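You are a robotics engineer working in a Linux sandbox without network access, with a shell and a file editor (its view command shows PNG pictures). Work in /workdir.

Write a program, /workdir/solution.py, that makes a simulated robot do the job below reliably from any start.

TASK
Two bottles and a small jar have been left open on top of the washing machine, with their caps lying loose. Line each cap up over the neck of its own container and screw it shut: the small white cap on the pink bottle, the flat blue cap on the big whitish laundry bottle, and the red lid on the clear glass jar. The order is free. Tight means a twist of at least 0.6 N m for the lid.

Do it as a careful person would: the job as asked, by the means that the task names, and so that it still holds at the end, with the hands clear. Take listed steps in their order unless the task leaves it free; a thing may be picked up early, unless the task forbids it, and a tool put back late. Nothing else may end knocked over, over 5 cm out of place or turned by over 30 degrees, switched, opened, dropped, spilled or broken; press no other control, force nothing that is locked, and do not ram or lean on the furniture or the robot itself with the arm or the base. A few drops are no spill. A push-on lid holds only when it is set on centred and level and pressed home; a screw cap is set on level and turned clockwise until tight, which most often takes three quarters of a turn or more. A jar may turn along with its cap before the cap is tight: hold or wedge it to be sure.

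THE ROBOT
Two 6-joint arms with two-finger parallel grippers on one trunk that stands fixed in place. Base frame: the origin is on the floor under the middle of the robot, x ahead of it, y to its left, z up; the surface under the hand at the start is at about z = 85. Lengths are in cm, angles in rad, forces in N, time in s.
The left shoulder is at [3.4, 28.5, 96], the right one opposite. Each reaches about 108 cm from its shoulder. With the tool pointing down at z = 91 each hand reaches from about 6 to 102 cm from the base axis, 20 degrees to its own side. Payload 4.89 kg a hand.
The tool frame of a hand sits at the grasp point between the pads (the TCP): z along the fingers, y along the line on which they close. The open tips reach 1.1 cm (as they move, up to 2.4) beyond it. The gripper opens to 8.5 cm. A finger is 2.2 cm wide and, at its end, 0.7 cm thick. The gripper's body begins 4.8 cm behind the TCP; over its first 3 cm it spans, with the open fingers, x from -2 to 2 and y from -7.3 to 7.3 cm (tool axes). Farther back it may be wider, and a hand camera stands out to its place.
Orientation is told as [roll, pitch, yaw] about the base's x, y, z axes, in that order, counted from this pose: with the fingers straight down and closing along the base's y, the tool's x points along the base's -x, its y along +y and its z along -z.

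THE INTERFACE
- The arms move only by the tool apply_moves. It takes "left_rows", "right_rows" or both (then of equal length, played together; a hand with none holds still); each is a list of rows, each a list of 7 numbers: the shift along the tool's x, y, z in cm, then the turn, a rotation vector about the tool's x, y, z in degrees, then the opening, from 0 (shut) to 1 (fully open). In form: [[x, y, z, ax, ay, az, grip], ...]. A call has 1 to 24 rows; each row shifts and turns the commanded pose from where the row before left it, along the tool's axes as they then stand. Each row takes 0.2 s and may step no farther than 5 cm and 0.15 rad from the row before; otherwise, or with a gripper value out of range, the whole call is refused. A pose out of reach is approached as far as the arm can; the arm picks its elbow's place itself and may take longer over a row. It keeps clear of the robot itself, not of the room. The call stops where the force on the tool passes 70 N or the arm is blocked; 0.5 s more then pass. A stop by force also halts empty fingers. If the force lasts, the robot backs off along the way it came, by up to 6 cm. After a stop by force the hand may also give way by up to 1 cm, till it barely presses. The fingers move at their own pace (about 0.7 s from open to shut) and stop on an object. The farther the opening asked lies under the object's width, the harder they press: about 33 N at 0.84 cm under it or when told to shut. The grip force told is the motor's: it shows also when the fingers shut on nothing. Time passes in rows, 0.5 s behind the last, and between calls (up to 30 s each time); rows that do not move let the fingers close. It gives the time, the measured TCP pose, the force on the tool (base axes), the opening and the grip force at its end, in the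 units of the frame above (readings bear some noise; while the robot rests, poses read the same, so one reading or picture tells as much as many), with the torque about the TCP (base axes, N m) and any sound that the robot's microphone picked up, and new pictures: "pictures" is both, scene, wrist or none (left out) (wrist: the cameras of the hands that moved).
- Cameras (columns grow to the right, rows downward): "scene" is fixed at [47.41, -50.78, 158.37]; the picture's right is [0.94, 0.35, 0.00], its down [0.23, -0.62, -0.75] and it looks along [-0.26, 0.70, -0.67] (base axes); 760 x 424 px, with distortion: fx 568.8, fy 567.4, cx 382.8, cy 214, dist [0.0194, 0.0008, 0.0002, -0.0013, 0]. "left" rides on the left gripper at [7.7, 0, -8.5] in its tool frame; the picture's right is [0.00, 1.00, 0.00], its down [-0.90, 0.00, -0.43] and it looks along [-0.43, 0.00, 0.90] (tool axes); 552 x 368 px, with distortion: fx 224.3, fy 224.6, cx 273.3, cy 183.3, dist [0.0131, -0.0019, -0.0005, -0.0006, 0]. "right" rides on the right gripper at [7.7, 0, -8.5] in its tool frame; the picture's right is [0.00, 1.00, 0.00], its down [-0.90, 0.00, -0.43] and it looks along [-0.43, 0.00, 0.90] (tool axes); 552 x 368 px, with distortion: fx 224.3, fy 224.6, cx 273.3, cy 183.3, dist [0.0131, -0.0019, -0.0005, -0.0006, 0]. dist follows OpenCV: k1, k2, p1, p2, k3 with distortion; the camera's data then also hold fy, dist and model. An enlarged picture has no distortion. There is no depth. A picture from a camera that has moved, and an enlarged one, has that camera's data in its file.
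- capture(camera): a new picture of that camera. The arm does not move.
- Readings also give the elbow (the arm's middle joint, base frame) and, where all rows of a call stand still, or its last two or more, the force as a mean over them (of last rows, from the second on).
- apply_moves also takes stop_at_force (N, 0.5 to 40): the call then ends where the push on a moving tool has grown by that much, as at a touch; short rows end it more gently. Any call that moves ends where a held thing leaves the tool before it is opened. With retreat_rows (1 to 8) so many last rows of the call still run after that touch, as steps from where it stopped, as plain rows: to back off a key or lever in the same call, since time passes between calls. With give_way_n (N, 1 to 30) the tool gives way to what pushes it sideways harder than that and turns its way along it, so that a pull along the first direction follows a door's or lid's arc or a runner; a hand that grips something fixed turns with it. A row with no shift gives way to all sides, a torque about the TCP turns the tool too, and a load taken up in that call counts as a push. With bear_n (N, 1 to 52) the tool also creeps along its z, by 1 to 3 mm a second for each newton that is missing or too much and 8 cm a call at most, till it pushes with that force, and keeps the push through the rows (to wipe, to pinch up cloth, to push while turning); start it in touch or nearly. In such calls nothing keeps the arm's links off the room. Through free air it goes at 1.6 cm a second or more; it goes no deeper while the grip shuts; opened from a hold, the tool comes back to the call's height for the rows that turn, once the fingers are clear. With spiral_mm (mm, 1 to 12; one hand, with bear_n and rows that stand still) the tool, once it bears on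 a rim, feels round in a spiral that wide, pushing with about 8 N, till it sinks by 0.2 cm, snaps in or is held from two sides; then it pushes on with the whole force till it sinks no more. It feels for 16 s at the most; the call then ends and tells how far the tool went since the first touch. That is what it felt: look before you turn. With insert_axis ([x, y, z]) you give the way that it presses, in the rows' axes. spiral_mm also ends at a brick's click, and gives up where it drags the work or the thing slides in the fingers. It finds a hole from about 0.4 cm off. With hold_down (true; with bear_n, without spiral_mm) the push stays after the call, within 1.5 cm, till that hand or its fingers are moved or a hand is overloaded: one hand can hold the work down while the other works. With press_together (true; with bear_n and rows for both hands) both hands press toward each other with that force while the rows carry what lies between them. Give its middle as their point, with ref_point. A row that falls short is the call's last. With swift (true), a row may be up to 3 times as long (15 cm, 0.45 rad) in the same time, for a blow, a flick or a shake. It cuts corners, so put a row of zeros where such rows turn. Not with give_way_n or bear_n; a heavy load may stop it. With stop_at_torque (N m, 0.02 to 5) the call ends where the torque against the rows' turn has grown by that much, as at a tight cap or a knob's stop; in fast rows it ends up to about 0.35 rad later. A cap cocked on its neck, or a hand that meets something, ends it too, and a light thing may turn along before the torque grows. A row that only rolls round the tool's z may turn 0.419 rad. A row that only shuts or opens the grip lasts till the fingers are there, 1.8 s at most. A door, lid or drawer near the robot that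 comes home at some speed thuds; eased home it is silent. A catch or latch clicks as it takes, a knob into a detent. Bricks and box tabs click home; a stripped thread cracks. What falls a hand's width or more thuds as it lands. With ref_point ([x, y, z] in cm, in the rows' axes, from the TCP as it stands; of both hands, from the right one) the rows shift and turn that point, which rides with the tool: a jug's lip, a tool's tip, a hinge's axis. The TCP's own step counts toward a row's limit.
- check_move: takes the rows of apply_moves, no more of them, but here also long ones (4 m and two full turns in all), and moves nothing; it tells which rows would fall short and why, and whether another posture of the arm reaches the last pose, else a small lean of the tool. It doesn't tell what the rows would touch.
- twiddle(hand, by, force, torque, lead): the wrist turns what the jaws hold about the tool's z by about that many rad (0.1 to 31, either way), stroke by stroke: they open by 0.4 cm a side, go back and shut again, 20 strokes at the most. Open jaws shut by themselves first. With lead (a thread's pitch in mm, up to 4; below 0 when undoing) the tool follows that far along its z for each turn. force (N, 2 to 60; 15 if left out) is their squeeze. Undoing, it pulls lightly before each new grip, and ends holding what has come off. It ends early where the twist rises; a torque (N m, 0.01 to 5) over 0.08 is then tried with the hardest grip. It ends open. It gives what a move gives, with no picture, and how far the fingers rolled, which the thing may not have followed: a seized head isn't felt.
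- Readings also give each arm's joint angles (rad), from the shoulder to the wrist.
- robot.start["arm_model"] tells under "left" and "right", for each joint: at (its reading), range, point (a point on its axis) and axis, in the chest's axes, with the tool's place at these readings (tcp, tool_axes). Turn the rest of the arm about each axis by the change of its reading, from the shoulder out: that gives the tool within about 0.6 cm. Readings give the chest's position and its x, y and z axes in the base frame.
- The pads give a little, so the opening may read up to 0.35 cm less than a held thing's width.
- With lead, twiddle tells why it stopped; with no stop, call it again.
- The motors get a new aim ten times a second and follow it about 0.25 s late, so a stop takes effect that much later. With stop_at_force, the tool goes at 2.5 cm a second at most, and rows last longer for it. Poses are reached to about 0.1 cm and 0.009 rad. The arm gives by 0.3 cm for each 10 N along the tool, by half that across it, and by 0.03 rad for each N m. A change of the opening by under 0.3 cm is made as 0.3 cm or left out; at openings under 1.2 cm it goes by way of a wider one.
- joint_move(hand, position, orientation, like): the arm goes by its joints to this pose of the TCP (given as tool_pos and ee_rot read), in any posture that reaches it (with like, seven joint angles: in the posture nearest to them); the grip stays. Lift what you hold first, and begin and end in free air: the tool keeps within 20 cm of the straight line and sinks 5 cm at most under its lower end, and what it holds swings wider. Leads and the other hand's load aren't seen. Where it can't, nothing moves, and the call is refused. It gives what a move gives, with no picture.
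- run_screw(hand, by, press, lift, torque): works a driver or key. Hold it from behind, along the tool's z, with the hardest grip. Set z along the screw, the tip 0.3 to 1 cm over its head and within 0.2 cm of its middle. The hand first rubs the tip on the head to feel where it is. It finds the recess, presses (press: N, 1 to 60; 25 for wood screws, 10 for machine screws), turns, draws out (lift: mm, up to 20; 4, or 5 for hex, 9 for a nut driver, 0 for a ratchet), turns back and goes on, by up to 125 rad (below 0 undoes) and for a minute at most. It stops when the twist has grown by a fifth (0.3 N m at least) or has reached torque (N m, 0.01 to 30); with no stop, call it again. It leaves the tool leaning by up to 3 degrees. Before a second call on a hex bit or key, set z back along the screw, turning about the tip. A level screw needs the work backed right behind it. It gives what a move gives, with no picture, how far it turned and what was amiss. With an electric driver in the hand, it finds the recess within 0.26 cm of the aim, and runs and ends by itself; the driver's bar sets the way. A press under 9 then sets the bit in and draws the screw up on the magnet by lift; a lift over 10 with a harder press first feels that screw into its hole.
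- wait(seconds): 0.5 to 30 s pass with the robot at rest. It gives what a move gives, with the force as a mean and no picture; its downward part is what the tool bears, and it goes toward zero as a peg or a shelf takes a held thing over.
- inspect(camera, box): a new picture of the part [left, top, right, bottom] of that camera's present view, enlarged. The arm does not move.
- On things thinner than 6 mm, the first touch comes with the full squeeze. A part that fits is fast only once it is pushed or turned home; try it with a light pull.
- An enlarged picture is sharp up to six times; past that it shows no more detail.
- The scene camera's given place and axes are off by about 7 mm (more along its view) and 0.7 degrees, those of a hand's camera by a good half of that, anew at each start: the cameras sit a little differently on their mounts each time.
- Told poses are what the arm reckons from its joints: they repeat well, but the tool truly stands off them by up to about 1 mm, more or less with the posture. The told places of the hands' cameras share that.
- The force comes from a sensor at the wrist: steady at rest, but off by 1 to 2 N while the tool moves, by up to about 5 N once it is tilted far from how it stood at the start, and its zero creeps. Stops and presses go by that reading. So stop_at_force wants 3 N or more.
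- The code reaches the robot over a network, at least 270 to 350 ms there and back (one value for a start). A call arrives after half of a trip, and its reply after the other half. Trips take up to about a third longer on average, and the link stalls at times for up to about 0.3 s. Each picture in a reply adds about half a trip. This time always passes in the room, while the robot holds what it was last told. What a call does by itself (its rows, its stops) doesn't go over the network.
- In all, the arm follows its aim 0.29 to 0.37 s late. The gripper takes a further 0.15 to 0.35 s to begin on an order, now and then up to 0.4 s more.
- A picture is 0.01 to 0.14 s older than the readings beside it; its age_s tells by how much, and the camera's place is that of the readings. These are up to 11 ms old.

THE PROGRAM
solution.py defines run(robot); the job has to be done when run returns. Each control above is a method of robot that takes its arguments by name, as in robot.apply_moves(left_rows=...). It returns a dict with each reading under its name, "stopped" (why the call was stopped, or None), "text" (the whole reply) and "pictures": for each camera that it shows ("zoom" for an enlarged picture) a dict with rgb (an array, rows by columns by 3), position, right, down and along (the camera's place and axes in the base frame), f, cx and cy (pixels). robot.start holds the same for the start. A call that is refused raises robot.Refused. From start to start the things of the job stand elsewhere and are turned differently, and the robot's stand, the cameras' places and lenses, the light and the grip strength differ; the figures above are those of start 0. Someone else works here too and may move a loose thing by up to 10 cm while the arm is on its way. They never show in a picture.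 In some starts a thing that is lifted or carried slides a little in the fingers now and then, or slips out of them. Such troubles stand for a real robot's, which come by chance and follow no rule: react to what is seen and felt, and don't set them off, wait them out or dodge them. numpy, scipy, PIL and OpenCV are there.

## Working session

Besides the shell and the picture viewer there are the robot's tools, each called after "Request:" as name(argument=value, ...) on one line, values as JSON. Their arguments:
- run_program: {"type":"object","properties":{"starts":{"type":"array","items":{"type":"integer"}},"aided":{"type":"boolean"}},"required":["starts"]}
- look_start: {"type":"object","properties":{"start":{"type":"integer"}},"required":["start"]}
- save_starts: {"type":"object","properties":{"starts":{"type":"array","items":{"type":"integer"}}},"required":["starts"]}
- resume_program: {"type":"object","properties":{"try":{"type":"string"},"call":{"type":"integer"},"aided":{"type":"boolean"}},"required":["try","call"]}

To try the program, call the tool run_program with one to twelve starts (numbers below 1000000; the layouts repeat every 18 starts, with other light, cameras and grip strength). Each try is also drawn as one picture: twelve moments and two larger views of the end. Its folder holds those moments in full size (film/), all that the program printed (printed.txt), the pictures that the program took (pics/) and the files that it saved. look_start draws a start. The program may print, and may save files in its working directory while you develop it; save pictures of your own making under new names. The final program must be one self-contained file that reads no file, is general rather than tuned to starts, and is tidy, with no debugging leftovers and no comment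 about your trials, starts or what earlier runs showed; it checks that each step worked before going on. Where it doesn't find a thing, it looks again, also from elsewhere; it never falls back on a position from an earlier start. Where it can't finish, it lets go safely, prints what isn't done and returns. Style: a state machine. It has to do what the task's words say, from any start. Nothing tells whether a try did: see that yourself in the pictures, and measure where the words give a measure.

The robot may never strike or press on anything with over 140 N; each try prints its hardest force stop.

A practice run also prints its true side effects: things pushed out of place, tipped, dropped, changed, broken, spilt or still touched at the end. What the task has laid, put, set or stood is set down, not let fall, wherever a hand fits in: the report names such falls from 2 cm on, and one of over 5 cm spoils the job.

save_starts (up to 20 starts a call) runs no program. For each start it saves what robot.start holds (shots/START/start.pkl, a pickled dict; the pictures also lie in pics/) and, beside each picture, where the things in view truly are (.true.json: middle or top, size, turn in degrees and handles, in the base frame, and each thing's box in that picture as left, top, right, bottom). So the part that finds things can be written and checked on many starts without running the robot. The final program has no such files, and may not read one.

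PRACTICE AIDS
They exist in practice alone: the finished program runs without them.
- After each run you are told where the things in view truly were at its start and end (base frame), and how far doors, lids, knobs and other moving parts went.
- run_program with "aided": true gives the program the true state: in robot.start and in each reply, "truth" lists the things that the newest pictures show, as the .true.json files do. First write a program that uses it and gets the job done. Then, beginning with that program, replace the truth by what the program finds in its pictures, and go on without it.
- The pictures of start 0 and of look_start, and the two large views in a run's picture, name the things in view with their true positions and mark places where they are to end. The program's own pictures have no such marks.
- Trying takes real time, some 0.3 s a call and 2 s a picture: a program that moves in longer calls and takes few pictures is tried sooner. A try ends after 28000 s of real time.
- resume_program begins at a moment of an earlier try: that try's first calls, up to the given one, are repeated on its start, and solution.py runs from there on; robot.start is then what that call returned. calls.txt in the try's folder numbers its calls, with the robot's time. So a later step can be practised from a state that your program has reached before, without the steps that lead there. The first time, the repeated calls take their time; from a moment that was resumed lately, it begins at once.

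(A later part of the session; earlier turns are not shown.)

```bash
cd /workdir; ls; ls dev; wc -l dev/*.py; cat dev/build.sh; cat dev/p1_geometry.py
```

```text
dev
old_dev_v1
pics
runs
shots
solution.py
start0
tools_list.py
v
base.py
both.sh
build.sh
dbg.py
fake.py
lib.py
log.py
m1.py
m2.py
m3.py
m4.py
mont.py
old
p1_geometry.py
p2_planning.py
p3_driver.py
p4_seeing.py
p5_machine.py
pic.py
q1.py
q2.py
q3.py
q4.py
q5.py
q6.py
t1.py
t2.py
t3.py
x1.py
x2.py
x3.py
    64 dev/base.py
    49 dev/dbg.py
    88 dev/fake.py
    12 dev/lib.py
    60 dev/log.py
    27 dev/m1.py
    20 dev/m2.py
    16 dev/m3.py
     7 dev/m4.py
    11 dev/mont.py
   313 dev/p1_geometry.py
   335 dev/p2_planning.py
   105 dev/p3_driver.py
   255 dev/p4_seeing.py
   380 dev/p5_machine.py
     6 dev/pic.py
    73 dev/q1.py
    22 dev/q2.py
    24 dev/q3.py
    31 dev/q4.py
    18 dev/q5.py
    25 dev/q6.py
    23 dev/t1.py
    29 dev/t2.py
    15 dev/t3.py
    37 dev/x1.py
    15 dev/x2.py
    29 dev/x3.py
  2089 total
#!/bin/bash
cd /workdir; cat dev/p1_geometry.py dev/p2_planning.py dev/p3_driver.py dev/p4_seeing.py dev/p5_machine.py "$@" > solution.py
"""Screws three loose caps onto their containers on top of the washing machine.

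For each container one hand holds it from the side while the other sets the cap
on from above and turns it until the wrist feels that it is tight.  A thing that
stands too cramped for this is first moved aside, and is put back afterwards.
Everything is found in the hand cameras' pictures, and every move is checked
beforehand against a model of the arms, the room and the things on the top.

Lengths are in cm, forces in N, torques in N m; places are in the base frame.
"""
import functools
import heapq
import itertools
from dataclasses import dataclass, replace
from enum import Enum, auto

import cv2
import numpy as np
from scipy.optimize import least_squares
from scipy.spatial.distance import cdist
from scipy.spatial.transform import Rotation

# ------------------------------------------------------------------ the things

HANDS = ("left", "right")
OTHER = {"left": "right", "right": "left"}
OPEN = 8.5
UP = np.array([0.0, 0.0, 1.0])
TOP_Z = 85.0


@dataclass(frozen=True)
class Mark:
    """How a thing shows from above."""
    circles: tuple   # level circles on it as (radius, height), the plainest first
    least: tuple     # bounds of the Lab colour inside the first, counted from white
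    most: tuple

    @property
    def height(self):
        return self.circles[0][1]

    @property
    def radii(self):
        return np.array([radius for radius, _ in self.circles])

    def raised(self, rise):
        return replace(self, circles=tuple((radius, height + rise) for radius, height in self.circles))


@dataclass(frozen=True)
class Thing:
    """An upright round thing."""
    name: str
    outline: tuple            # a stack of (radius, height of the upper end)
    mark: Mark
    hold_height: float = 0.0  # where holding pads cross its axis
    hold_ahead: float = 0.0   # how far beyond the holding hand's TCP that is
    hold_dips: tuple = ()     # degrees by which holding fingers may point down

    @property
    def radius(self):
        return self.outline[0][0]

    @property
    def height(self):
        return self.outline[-1][1]


@dataclass(frozen=True)
class Job:
    container: Thing
    cap: Thing
    rim: float   # height of the neck's rim


PINK_BOTTLE = Thing(
    "pink bottle", ((2.7, 10.8), (2.2, 11.9), (1.6, 15.5)),
    Mark(((1.21, 14.8), (1.57, 13.15)), (-100, 0.5, -20), (-10, 40, 10)), 7.8, 0.8, (20, 30, 40))
LAUNDRY_BOTTLE = Thing(
    "laundry bottle", ((4.2, 13.5), (3.7, 14.6), (3.1, 15.9), (2.5, 17.0), (2.2, 20.5)),
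    Mark(((1.81, 19.8), (2.17, 18.05)), (-100, -8, -18), (-10, 3, 8)), 11.2, -0.1, (10, 20, 30))
JAR = Thing(
    "jar", ((3.2, 3.9), (2.7, 6.6)),
    Mark(((2.71, 4.65), (2.39, 4.65)), (-55, -9, -12), (15, 6, 12)), 2.1, 0.9, (24, 30, 41, 65, 90))
WHITE_CAP = Thing(
    "white cap", ((1.6, 1.6),),
    Mark(((1.55, 1.55), (1.6, 0.2)), (-45, -4, -14), (25, 6, 16)), 1.35, 1.6, (60, 75))
BLUE_CAP = Thing(
    "blue cap", ((2.2, 1.6),),
    Mark(((2.15, 1.5), (2.22, 0.12)), (-60, -30, -50), (15, -2, -5)), 1.35, 1.45, (60, 75))
RED_LID = Thing(
    "red lid", ((2.7, 1.3),),
    Mark(((2.67, 1.3), (2.73, 0.12)), (-60, 6, 2), (15, 50, 50)), 1.25, 1.4, (60, 75))
DOSING_CUP = Thing("dosing cup", ((3.1, 6.1),), Mark(((2.9, 6.0),), (-100, -30, -50), (-8, -1, -5)))

JOBS = (Job(LAUNDRY_BOTTLE, BLUE_CAP, 19.8), Job(PINK_BOTTLE, WHITE_CAP, 14.8), Job(JAR, RED_LID, 6.0))

# -------------------------------------------------------------------- geometry

FINGERS_DOWN = np.diag([-1.0, 1.0, -1.0])
CAMERA_PLACE = np.array([7.7, 0.0, -8.5])   # of a hand camera, in the tool frame


def turn(axis, degrees):
    return Rotation.from_euler(axis, degrees, degrees=True).as_matrix()


def attitude(azimuth, dip=90.0, camera_up=False):
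    """Tool axes for fingers that point toward an azimuth and dip below the level."""
    axes = turn("z", azimuth) @ turn("y", dip - 90.0) @ FINGERS_DOWN
    return axes @ np.diag([-1.0, -1.0, 1.0]) if camera_up else axes


def at_height(xy, height):
    return np.array([xy[0], xy[1], TOP_Z + height])


def unit(vector):
    return vector / np.linalg.norm(vector, axis=-1, keepdims=True)


def dot(a, b):
    return np.sum(a * b, axis=-1)


def ring(count):
    """Level unit vectors all round."""
    angles = np.arange(count) * 2 * np.pi / count
    return np.stack([np.cos(angles), np.sin(angles), np.zeros(count)], axis=-1)


def apart(a, b):
    return np.linalg.norm(a - b, axis=-1)


def tip_reach(width):
    """How far the finger tips reach beyond the TCP at this opening."""
    return np.sqrt(33.05 - (width / 2 - 0.55) ** 2) - 3.3


def hand_spheres(width):
    """The gripper with its camera as rows of x, y, z, radius in the tool frame."""
    half, tip = width / 2, tip_reach(width)
    knuckle = np.array([half + 0.85, tip - 4.4])
    heel = np.array([min(half + 2.7, 6.7), tip - 5.0])
    hinge = np.array([6.1 + 0.06 * width, -7.0 - 0.2 * width])
    rows = []
    for side in (-1, 1):
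        for x in (-0.6, 0.6):
            rows.append((x, side * (half + 0.4), tip - 0.5, 0.55))
            rows += [(x, side * (half + 0.7), tip - back, 0.75) for back in (1.4, 2.4, 3.4)]
            outer = [knuckle, *np.linspace(heel, hinge, 4)]
            rows += [(x, side * y, z, 0.85) for y, z in outer]
            inner = np.linspace(knuckle, (1.3, -7.9), 5)
            rows += [(2.1 * x, side * y, z, 0.75) for y, z in inner]
        rows += [(0, side * 1.0, -6.3, 1.7), (0, side * 2.5, -8.3, 2.0)]
        for y in (side * 0.8,):
            rows += [(-4.5, y, z, 1.15) for z in (-9.3, -11.2)]
            rows += [(x, y, z, 1.05) for x, z in ((7.3, -9.6), (8.4, -9.1), (7.9, -10.8), (9.0, -10.3))]
    rows += [(5.5, 0, -11.4, 1.1), (0, 0, -12.3, 3.9), (0, 0, -14.8, 3.9)]
    return np.array(rows)


class Arm:
    """Closed-form kinematics of one arm; the right one is the left one mirrored."""

    JOINTS = (0, 1, 3, 4, 5, 6)
    BULGES = np.array([(0, 0, -12.3, 3.9), (8.1, 0, -9.9, 2.6), (-4.2, 0, -10.2, 2.6),
                       (0, -6.3, -8.0, 2.9), (0, 6.3, -8.0, 2.9), (0, -4.5, 0, 1.5), (0, 4.5, 0, 1.5)])
    UPPER_ARM_OFFSET = 13.8

    def __init__(self, hand, start):
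        model = start["arm_model"][hand]
        point, axis = np.array(model["point"]), np.array(model["axis"])
        self.mirror = np.array([1.0, 1.0 if hand == "left" else -1.0, 1.0])
        self.base = (point[0] + start["chest position"]) * self.mirror
        self.upper = np.linalg.norm(np.cross(point[3] - point[1], axis[1]))
        self.fore = np.linalg.norm(np.cross(point[4] - point[3], axis[1]))
        self.offset = abs(dot(point[5] - point[0], axis[1]))
        self.wrist = abs(dot(point[6] - point[5], axis[5]))
        self.tool = abs(dot(np.array(model["tcp"]) - point[5], axis[6]))
        limits = np.array(model["range"])[list(self.JOINTS)]
        self.low, self.high = limits[:, 0] + 0.08, limits[:, 1] - 0.08
        self.low[2], self.low[4], self.high[4] = 0.35, 0.3, np.pi - 0.3

    def allows(self, joints):
        """Whether the joints are in range, the wrist is well out from the shoulder and the gripper off the arm."""
        across, elbow_at, fore_end, _, centre, *_ = self._chain(joints)
        position, axes = self.forward(joints)
        bulges = (position[..., None, :] + self.BULGES[:, :3] @ np.swapaxes(axes, -1, -2)) * self.mirror
        allowed = np.all((joints >= self.low) & (joints <= self.high), axis=-1)
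        allowed &= dot(centre - self.base, np.cross(across, UP)) >= 6.0
        inward = self.UPPER_ARM_OFFSET * across
        for end, other_end, least in ((fore_end, elbow_at, 6.0), (elbow_at - inward, self.base - inward, 10.0)):
            offsets, way = bulges - end[..., None, :], unit(other_end - end)[..., None, :]
            gaps = apart(offsets, np.maximum(dot(offsets, way), 0)[..., None] * way) - self.BULGES[:, 3]
            allowed &= np.all(gaps >= least, axis=-1)
        return allowed

    def inverse(self, position, axes):
        """Joint angles for tool poses; those out of reach break the joints' limits."""
        x_axis, z_axis = axes[..., 0] * self.mirror, axes[..., 2] * self.mirror
        centre = position * self.mirror - self.tool * z_axis - self.base
        x_axis, z_axis, centre = np.broadcast_arrays(x_axis, z_axis, centre)
        span = np.maximum(np.hypot(centre[..., 0], centre[..., 1]), self.offset)
        pan = -np.arctan2(centre[..., 1], centre[..., 0]) - np.arcsin(self.offset / span)
        out, across = self._plane(pan)
        link = unit(np.cross(z_axis, across) + 1e-12)
        pitch = np.arctan2(-link[..., 2], dot(link, out))
        reach = dot(centre - self.wrist * link, out)
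        rise = (centre - self.wrist * link)[..., 2]
        cosine = (reach ** 2 + rise ** 2 - self.upper ** 2 - self.fore ** 2) / (2 * self.upper * self.fore)
        elbow = np.arccos(np.clip(cosine, -1, 1))
        lift = np.arctan2(reach, rise) - np.arctan2(self.fore * np.sin(elbow), self.upper + self.fore * np.cos(elbow))
        bend = (lift + elbow - pitch - self.low[3]) % (2 * np.pi) + self.low[3]
        swing = np.arccos(np.clip(-dot(z_axis, across), -1, 1))
        roll = np.arctan2(dot(z_axis, np.cross(link, x_axis)), -dot(link, x_axis))
        return np.stack([pan, lift, elbow, bend, swing, roll], axis=-1)

    @staticmethod
    def _plane(pan):
        cos, sin, zero = np.cos(pan), np.sin(pan), np.zeros_like(pan)
        return np.stack([cos, -sin, zero], axis=-1), np.stack([sin, cos, zero], axis=-1)

    def _chain(self, joints):
        out, across = self._plane(joints[..., 0])
        lift, elbow, bend, swing, roll = (joints[..., i, None] for i in range(1, 6))
        elbow_at = self.base + self.upper * (out * np.sin(lift) + UP * np.cos(lift))
        fore_end = elbow_at + self.fore * (out * np.sin(lift + elbow) + UP * np.cos(lift + elbow))
        link = out * np.cos(lift + elbow - bend) - UP * np.sin(lift + elbow - bend)
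        z_axis = -across * np.cos(swing) - np.cross(link, across) * np.sin(swing)
        x_axis = -link * np.cos(roll) + np.cross(z_axis, link) * np.sin(roll)
        centre = fore_end - self.offset * across + self.wrist * link
        return across, elbow_at, fore_end, link, centre, x_axis, z_axis

    def forward(self, joints):
        """The TCP's place and the tool's axes."""
        *_, centre, x_axis, z_axis = self._chain(joints)
        x_axis, z_axis = x_axis * self.mirror, z_axis * self.mirror
        axes = np.stack([x_axis, np.cross(z_axis, x_axis), z_axis], axis=-1)
        return centre * self.mirror + self.tool * z_axis, axes

    def spheres(self, joints, width, load=()):
        """Centres and radii of spheres that cover the arm, the hand and its load."""
        across, elbow_at, fore_end, link, centre, _, z_axis = self._chain(joints)
        inward = self.UPPER_ARM_OFFSET * across
        tubes = (
            (0.75 * self.base + 0.25 * elbow_at - inward, elbow_at - inward, 5.5, 6),
            (elbow_at - 14.7 * across, elbow_at - 1.0 * across, 6.2, 3),
            (elbow_at - 0.7 * across, fore_end - 0.7 * across, 4.5, 10),
            (fore_end + 1.3 * across, fore_end - self.offset * across, 4.4, 5),
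            (centre - (self.wrist + 2.0) * link, centre + 1.0 * link, 4.4, 5),
            (centre - 2.0 * z_axis, centre + 7.0 * z_axis, 4.3, 4),
        )
        centres = [np.linspace(a, b, n, axis=-2) * self.mirror for a, b, _, n in tubes]
        radii = [np.full(n, radius) for *_, radius, n in tubes]
        position, axes = self.forward(joints)
        hand = np.vstack([hand_spheres(width), *load])
        centres.append(position[..., None, :] + hand[:, :3] @ np.swapaxes(axes, -1, -2))
        return np.concatenate(centres, axis=-2), np.concatenate(radii + [hand[:, 3]])


@dataclass
class Room:
    """The fixed surroundings, measured from the washer top's front right corner."""
    corner: np.ndarray
    doubt: float = 0.0   # how far off the corner may be

    SIZE = (54.5, 59.5)
    SHELF_FRONT, SHELF_UNDERSIDE = 33.8, 42.0
    BACK_WALL, LEFT_WALL = 55.5, 74.0   # up to the plug and to the towels
    DOOR = (-51.0, 40.0)                # the open door stands behind and to the left of this
    MAST, MAST_RADIUS = (-11.0, 0.0), 4.5

    def on_top(self, xy, border):
        inside = np.asarray(xy) - self.corner
        return np.all((inside >= border) & (inside <= np.array(self.SIZE) - border), axis=-1)

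    def distance(self, points):
        """To the shelf, the walls, the door and the robot's mast."""
        x, y = points[..., 0] - self.corner[0], points[..., 1] - self.corner[1]
        shelf = box_distance(self.SHELF_FRONT - x - self.doubt, TOP_Z + self.SHELF_UNDERSIDE - points[..., 2])
        door = box_distance(x - self.DOOR[0], self.DOOR[1] - y)
        walls = np.minimum(np.minimum(self.BACK_WALL - x, self.LEFT_WALL - y), door) - self.doubt
        return np.minimum(np.minimum(shelf, walls), apart(points[..., :2], self.MAST) - self.MAST_RADIUS)


def box_distance(a, b):
    """Signed distance to the quadrant where both a and b are below zero."""
    return np.hypot(np.maximum(a, 0), np.maximum(b, 0)) + np.minimum(np.maximum(a, b), 0)


def thing_distance(points, thing, xy):
    radial = np.hypot(points[..., 0] - xy[0], points[..., 1] - xy[1])
    height = points[..., 2] - TOP_Z
    return np.min([box_distance(radial - radius, height - top) for radius, top in thing.outline], axis=0)


def gaps_to(body, other):
    """The gap from each sphere of a body, in any number of poses, to another body."""
    (centres, radii), (other_centres, other_radii) = body, other
    gaps = cdist(centres.reshape(-1, 3), other_centres) - other_radii
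    return gaps.min(axis=1).reshape(centres.shape[:-1]) - radii


def arm_gaps(body, other):
    """The same between two arms, whose links the robot keeps farther apart than their hands."""
    return gaps_to(*((centres, radii + 1.3 * (radii > 4.0)) for centres, radii in (body, other)))


def joined(*bodies):
    return np.vstack([centres for centres, _ in bodies]), np.hstack([radii for _, radii in bodies])
```

```bash
cd /workdir; cat dev/p2_planning.py
```

```text
# -------------------------------------------------------------------- planning

TABLE_OVERLAP = 0.5      # the spheres that cover a hand stand out from it by this much
WORK_MARGIN = 1.0        # least gap to other things at slow, checked poses
TRAVEL_MARGIN = 2.5
HAND_MARGIN = 0.25       # least gap between the two grippers at work
STAND_OFF = 8.0          # a holding hand closes in from this far back
CARRY_HEIGHT = 0.4       # open containers are moved just clear of the top
HOVER = 3.0              # a hand waits this far above the place where it works on a cap
TIP_GAP = 0.25           # finger tips stay this far above a cap's lower edge
CAP_SEATED = 0.65        # a cap's top over the rim when it is set on
CAP_TIGHT = 0.38         # and when it is screwed down
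FINGER_PLAY = 1.2        # the opening beyond a cap's width between strokes
PICK_PLAY = 2.0          # and when it is picked up
YAWS = np.arange(-180, 180, 7.5)
LEAST_STROKE = 45.0


@dataclass(frozen=True)
class Hold:
    """A way to hold a thing that stands on the top."""
    thing: Thing
    hand: str
    azimuth: float
    dip: float
    camera_up: bool

    def axes(self):
        return attitude(self.azimuth, self.dip, self.camera_up)

    @property
    def opening(self):
        return min(OPEN, 2 * self.thing.radius + 2.6)

    def position(self, xy, back=0.0):
        return at_height(xy, self.thing.hold_height) - (self.thing.hold_ahead + back) * self.axes[:, 2]


@dataclass
class Plan:
    """How a thing is held and where it is to stand; with a job, its cap is screwed on there."""
    hold: Hold
    spot: np.ndarray
    job: Job = None
    stroke: tuple = ()   # the turning hand's yaw at the start and the end of a stroke

    @property
    def turner(self):
        return OTHER[self.hold.hand]


def grip_height(cap, top):
    """Height of the TCP that takes a cap whose top is at this height."""
    return top - cap.height + TIP_GAP + tip_reach(2 * cap.radius)


def turning_poses(job, xy, yaws):
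    """The turning hand's lowest and highest place above a container, and its axes at each yaw."""
    height = grip_height(job.cap, job.rim + CAP_SEATED)
    positions = np.array([[at_height(xy, height - 0.3)], [at_height(xy, height + HOVER)]])
    return positions, np.array([attitude(yaw) for yaw in yaws])


@functools.lru_cache(maxsize=None)
def hand_gaps(job, dip, camera_up):
    """The gap between the two grippers for each yaw in YAWS, counted from the hold's azimuth."""
    hold = Hold(job.container, "", 0.0, dip, camera_up)
    holder, turner = hand_spheres(2 * job.container.radius), hand_spheres(2 * job.cap.radius + FINGER_PLAY)
    positions, axes = turning_poses(job, (0, 0), YAWS)
    return gaps_to((positions[0] + turner[:, :3] @ np.swapaxes(axes, -1, -2), turner[:, 3]),
                   (hold.position((0, 0)) + holder[:, :3] @ hold.axes.T, holder[:, 3])).min(axis=-1)


def longest_run(flags):
    """First and last index of the longest run of true values."""
    turns = np.flatnonzero(np.diff(np.concatenate([[0], flags, [0]]))).reshape(-1, 2)
    return max(turns - (0, 1), key=np.ptp, default=(0, 0))


@dataclass
class Planner:
    """Answers where the arms can go among the things on the top."""
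    arms: dict
    room: Room
    places: dict
    failed: frozenset = frozenset()   # holds that did not work

    def supposing(self, thing, xy):
        return replace(self, places={**self.places, thing: xy})

    def gaps(self, body, skip=(), other=None):
        """The gap from each sphere to the room, the things and the other arm; negative inside the top."""
        centres, radii = body
        gaps = np.where(centres[..., 2] - radii > TOP_Z - TABLE_OVERLAP, self.room.distance(centres), -10.0)
        low = centres[..., 2] < TOP_Z + 32.0
        points, low_gaps = centres[low], gaps[low]
        for thing, xy in self.places.items():
            if thing not in skip:
                low_gaps = np.minimum(low_gaps, thing_distance(points, thing, xy))
        gaps[low] = low_gaps
        return np.minimum(gaps - radii, arm_gaps(body, other)) if other else gaps - radii

    def pose_clearance(self, hand, position, axes, width, skip=(), other=None):
        """The clearance of tool poses; negative where the arm cannot take them."""
        arm = self.arms[hand]
        joints = arm.inverse(position, axes)
        reached = arm.allows(joints)
        gaps = np.full(reached.shape, -10.0)
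        if reached.any():
            gaps[reached] = self.gaps(arm.spheres(joints[reached], width), skip, other).min(axis=-1)
        return gaps

    def body(self, hand, position, axes, width):
        arm = self.arms[hand]
        return arm.spheres(arm.inverse(position, axes), width)

    # ---- holding and moving things

    def hold_clearance(self, holds, stations):
        """Least gap of each hold (all of one hand on one thing) over stations of (xy, distance back)."""
        if not holds:
            return np.zeros(0)
        first = holds[0]
        axes = np.array([hold.axes for hold in holds])[:, None]
        crossings = np.array([at_height(xy, first.thing.hold_height) for xy, _ in stations])
        backs = np.array([[first.thing.hold_ahead + back] for _, back in stations])
        gaps = self.pose_clearance(first.hand, crossings - backs * axes[..., 2], axes, first.opening, [first.thing])
        return gaps.min(axis=1)

    def holds(self, thing, hand):
        """The holds that can close in on a thing where it stands, and their clearances."""
        holds = [Hold(thing, hand, azimuth, dip, camera_up)
                 for azimuth in YAWS for dip in thing.hold_dips for camera_up in (False, True)[:1 + (dip < 90)]]
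        gaps = self.hold_clearance(holds, [(self.places[thing], part * STAND_OFF) for part in (0.0, 0.5, 1.0)])
        usable = [gap >= WORK_MARGIN and hold not in self.failed for hold, gap in zip(holds, gaps)]
        return list(itertools.compress(holds, usable)), gaps[usable]

    def carry_clearance(self, holds, spot):
        """Least gap of each hold on the straight way to a spot and as it leaves there."""
        start = self.places[holds[0].thing]
        way = np.linspace(start, spot, int(apart(start, spot) / 3.5) + 2)[1:]
        return self.hold_clearance(holds, [(xy, 0.0) for xy in way] + [(spot, STAND_OFF / 2), (spot, STAND_OFF)])

    def elbow_room(self, thing, spots):
        """The gap from a thing at each spot to the nearest other thing."""
        gaps = [apart(spots, xy) - thing.radius - other.radius for other, xy in self.places.items() if other != thing]
        return np.min([*gaps, np.full(spots.shape[:-1], 14.0)], axis=0)

    def free_way(self, thing, spots):
        """Whether a thing passes the others on its straight way to each spot."""
        gaps = self.elbow_room(thing, np.linspace(self.places[thing], spots, 16))
        return np.all(gaps >= np.minimum(WORK_MARGIN, gaps[0]), axis=0)

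    def spots_near(self, thing, distances):
        """Spots at these distances that a thing can be moved to in a straight line."""
        spots = self.places[thing] + np.vstack([distance * ring(18)[:, :2] for distance in distances])
        return spots[self.room.on_top(spots, thing.radius + 3.0) & self.free_way(thing, spots)]

    def shift(self, thing, spots, wanted=lambda planner: True):
        """A plan to move a thing to the first of these spots that it can get to and where it is wanted."""
        usable = [(holds, gaps) for holds, gaps in (self.holds(thing, hand) for hand in HANDS) if holds]
        tried = 0
        for spot in spots if usable else ():
            rated = [(min(gap, carry, 3.0) + hold.dip / 200, hold) for holds, gaps in usable
                     for hold, gap, carry in zip(holds, gaps, self.carry_clearance(holds, spot)) if carry >= WORK_MARGIN]
            if rated and wanted(self.supposing(thing, spot)):
                return Plan(max(rated, key=lambda item: item[0])[1], spot)
            tried += bool(rated)
            if tried > 40:
                break
        return None

    def shift_aside(self, thing, wanted):
        """A plan to move a thing to a roomy spot near the robot."""
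        spots = self.spots_near(thing, (4.0, 7.0, 10.0, 14.0, 18.0, 23.0))
        marks = self.elbow_room(thing, spots) - 0.2 * apart(spots, self.places[thing]) - 0.3 * np.abs(spots[:, 0] - 46)
        return self.shift(thing, spots[np.argsort(-marks)], wanted)

    def make_room(self, job):
        """A plan that clears the way for a job: moves its cap, its container or a neighbour."""
        def cap_is_free(planner):
            return any(planner.pick_yaws(job.cap, hand, margin=2.0) for hand in HANDS)

        if job.cap in self.places and not cap_is_free(self):
            cramped, plan = job.cap, self.shift_aside(job.cap, cap_is_free)
        else:
            cramped, plan = job.container, self.shift_aside(job.container, lambda planner: planner.capping(job, ()))
        xy = self.places[cramped]
        for other in sorted(self.places, key=lambda other: apart(self.places[other], xy)):
            distance = apart(self.places[other], xy)
            if not plan and other.hold_dips and 0 < distance < 22:
                plan = self.shift_aside(other, lambda planner: apart(planner.places[other], xy) > distance + 5)
        return plan

    # ---- turning caps

    def yaws_above(self, hand, xy):
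        """The yaws that a hand above xy can take, in clockwise order."""
        arm = self.arms[hand]
        middle = -np.degrees(arm.inverse(at_height(xy, 15.0), attitude(0.0))[5]) * arm.mirror[1]
        return 7.5 * np.round(middle / 7.5) + np.arange(165.0, -166.0, -7.5)

    def pick_yaws(self, cap, hand, other=None, margin=WORK_MARGIN):
        """Yaws at which a hand can take a cap from the top, the best first."""
        xy = self.places[cap]
        yaws = self.yaws_above(hand, xy)
        positions = np.array([[at_height(xy, grip_height(cap, cap.height) + rise)] for rise in (0.0, HOVER)])
        axes = np.array([attitude(yaw) for yaw in yaws])
        gaps = self.pose_clearance(hand, positions, axes, 2 * cap.radius + PICK_PLAY, [cap], other).min(axis=0)
        order = np.argsort(-np.minimum(gaps, 4.0) + np.abs(yaws - np.median(yaws)) / 500)
        return [yaws[i] for i in order if gaps[i] >= margin]

    def best_stroke(self, job, hold, yaws, gaps):
        """The best stroke beside a hold: its margin, a mark for its length, and its yaws."""
        between = np.interp(yaws - hold.azimuth, YAWS, hand_gaps(job, hold.dip, hold.camera_up), period=360)
        for margin in (2.5, 1.7, WORK_MARGIN):
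            first, last = longest_run((gaps >= margin) & (between >= HAND_MARGIN * margin / WORK_MARGIN))
            if yaws[first] - yaws[last] >= LEAST_STROKE:
                return margin, min(yaws[first] - yaws[last], 150.0) / 150.0, (yaws[first], yaws[last])
        return None

    def capping(self, job, distances=(3.0, 5.5, 8.0, 11.0, 14.0, 18.0)):
        """The best plan to shut a container; the holding hand moves it only where that gains room."""
        thing, rated = job.container, []
        spots = [self.places[thing], *(self.spots_near(thing, distances) if distances else ())]
        for hand in HANDS:
            if job.cap in self.places and not self.pick_yaws(job.cap, OTHER[hand]):
                continue
            holds, gaps = self.holds(thing, hand)
            beside = [hand_gaps(job, hold.dip, hold.camera_up).max() >= HAND_MARGIN for hold in holds]
            holds, gaps = list(itertools.compress(holds, beside)), gaps[beside]
            for spot in spots if holds else ():
                yaws = self.yaws_above(OTHER[hand], spot)
                turning = self.pose_clearance(OTHER[hand], *turning_poses(job, spot, yaws),
                                              2 * job.cap.radius + FINGER_PLAY, [thing]).min(axis=0)
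                if np.sum(turning >= WORK_MARGIN) * 7.5 <= LEAST_STROKE:
                    continue
                moved = apart(spot, spots[0])
                for hold, gap in zip(holds, np.minimum(gaps, self.carry_clearance(holds, spot))):
                    stroke = gap >= WORK_MARGIN and self.best_stroke(job, hold, yaws, turning)
                    if stroke:
                        mark = min(gap, stroke[0]) + 0.6 * stroke[1] - 0.03 * moved - 0.6 * (moved > 0)
                        rated.append((mark, Plan(hold, spot, job, stroke[2])))
        rated.sort(key=lambda item: -item[0])
        best = rated[:30] + rated[30::len(rated) // 40 + 1]
        return next((plan for _, plan in best if self.arms_fit(plan)), None)

    def arms_fit(self, plan):
        """Whether the turning arm passes the holding arm, at the container and at the loose cap."""
        hold, job = plan.hold, plan.job
        holder = self.body(hold.hand, hold.position(plan.spot), hold.axes, 2 * job.container.radius)
        poses = turning_poses(job, plan.spot, np.linspace(*plan.stroke, 7))
        centres, radii = self.body(plan.turner, *poses, 2 * job.cap.radius + FINGER_PLAY)
        links = radii > 4.0
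        gap = min(arm_gaps((centres[..., links, :], radii[links]), holder).min(),
                  arm_gaps((centres, radii), (holder[0][links], holder[1][links])).min())
        moved = self.supposing(job.container, plan.spot)
        return gap >= WORK_MARGIN and (job.cap not in self.places or bool(moved.pick_yaws(job.cap, plan.turner, holder)))

    # ---- looking

    def viewpoints(self, hand, joints, thing, mark, other):
        """Tool poses from which a hand's camera has a free view of a thing, the best first."""
        arm, target = self.arms[hand], at_height(self.places[thing], mark.height)
        choices = np.array(list(itertools.product(range(-180, 180, 30), (90, 65), (18, 24, 32, 40))), float)
        axes = np.array([attitude(azimuth, dip) for azimuth, dip, _ in choices])
        eyes = target - choices[:, 2:] * (axes @ (-0.26, 0.0, 0.97))
        positions = eyes - axes @ CAMERA_PLACE
        lines = np.linspace(eyes[:, None], target + mark.radii[0] * ring(4), 30, axis=1)[:, 4:].reshape(len(eyes), -1, 3)
        sight = lines, np.zeros(lines.shape[1])
        free = ((self.pose_clearance(hand, positions, axes, OPEN, other=other) >= TRAVEL_MARGIN + 1.0)
                & (self.gaps(sight, [thing], other).min(axis=-1) >= 0.4))
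        costs = choices[:, 2] - 0.3 * choices[:, 1] + 4.0 * apart(arm.inverse(positions, axes), joints)
        return [(positions[i], axes[i]) for i in np.argsort(costs) if free[i]]

    # ---- travel

    def route(self, hand, start, goal, width, load, other):
        """Joint angles to pass through from start to goal, or None."""
        arm = self.arms[hand]

        def spheres_and_gaps(joints):
            centres, radii = body = arm.spheres(joints, width, load)
            return centres, np.minimum(self.gaps(body, other=other), centres[..., 2] - radii - TOP_Z + 1.0)

        ends = np.array([start, goal])
        end_centres, end_gaps = spheres_and_gaps(ends)

        def free(joints):
            """Keeps the travel margin, which tapers off toward an end that lies in close quarters."""
            centres, gaps = spheres_and_gaps(joints)
            tapered = np.min(end_gaps - 0.3 + 0.15 * apart(centres[:, None], end_centres), axis=1)
            reached = arm.allows(joints) | (cdist(joints, ends).min(axis=1) < 0.2)
            return reached & np.all(gaps >= np.minimum(tapered, TRAVEL_MARGIN), axis=-1)

        vias = self.via_points(arm, ends)
        nodes = np.vstack([ends, vias[free(vias)]])
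        places = arm.forward(nodes)[0]
        costs = cdist(places, places) + 8.0 * cdist(nodes, nodes) + 6.0
        queue, came_from = [(costs[0, 1], 0.0, 0, 0)], {}
        for _ in range(2500):
            if not queue:
                break
            _, cost, node, parent = heapq.heappop(queue)
            if node in came_from:
                continue
            if not free(np.linspace(nodes[parent], nodes[node], int(costs[parent, node] / 1.5))).all():
                continue
            came_from[node] = parent
            if node == 1:
                path = [1]
                while path[-1] != 0:
                    path.append(came_from[path[-1]])
                return nodes[path[::-1]]
            for after in set(range(len(nodes))) - set(came_from):
                total = cost + costs[node, after]
                heapq.heappush(queue, (total + 1.3 * costs[after, 1] * (after != 1), total, after, node))
        return None

    @staticmethod
    def via_points(arm, ends):
        """Joint angles above and behind both ends of a route, and over the front of the top."""
        places, axes = arm.forward(ends)
        grid = np.array(list(itertools.product((26, 38, 50), range(-40, 50, 14), (97, 112, 126))), float)
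        vias = [arm.inverse(grid, axes[0]), arm.inverse(grid, axes[1])]
        for place, own in zip(places, axes):
            near = np.array([place + rise * UP - back * own[:, 2] + shift
                             for rise in (0, 6, 14, 22) for back in (0, 8)
                             for shift in ((0, 0, 0), (-9, 0, 0), (0, 9, 0), (0, -9, 0))])
            vias += [arm.inverse(near, axes[0]), arm.inverse(near, axes[1])]
        vias = np.vstack(vias)
        return vias[arm.allows(vias)]
```

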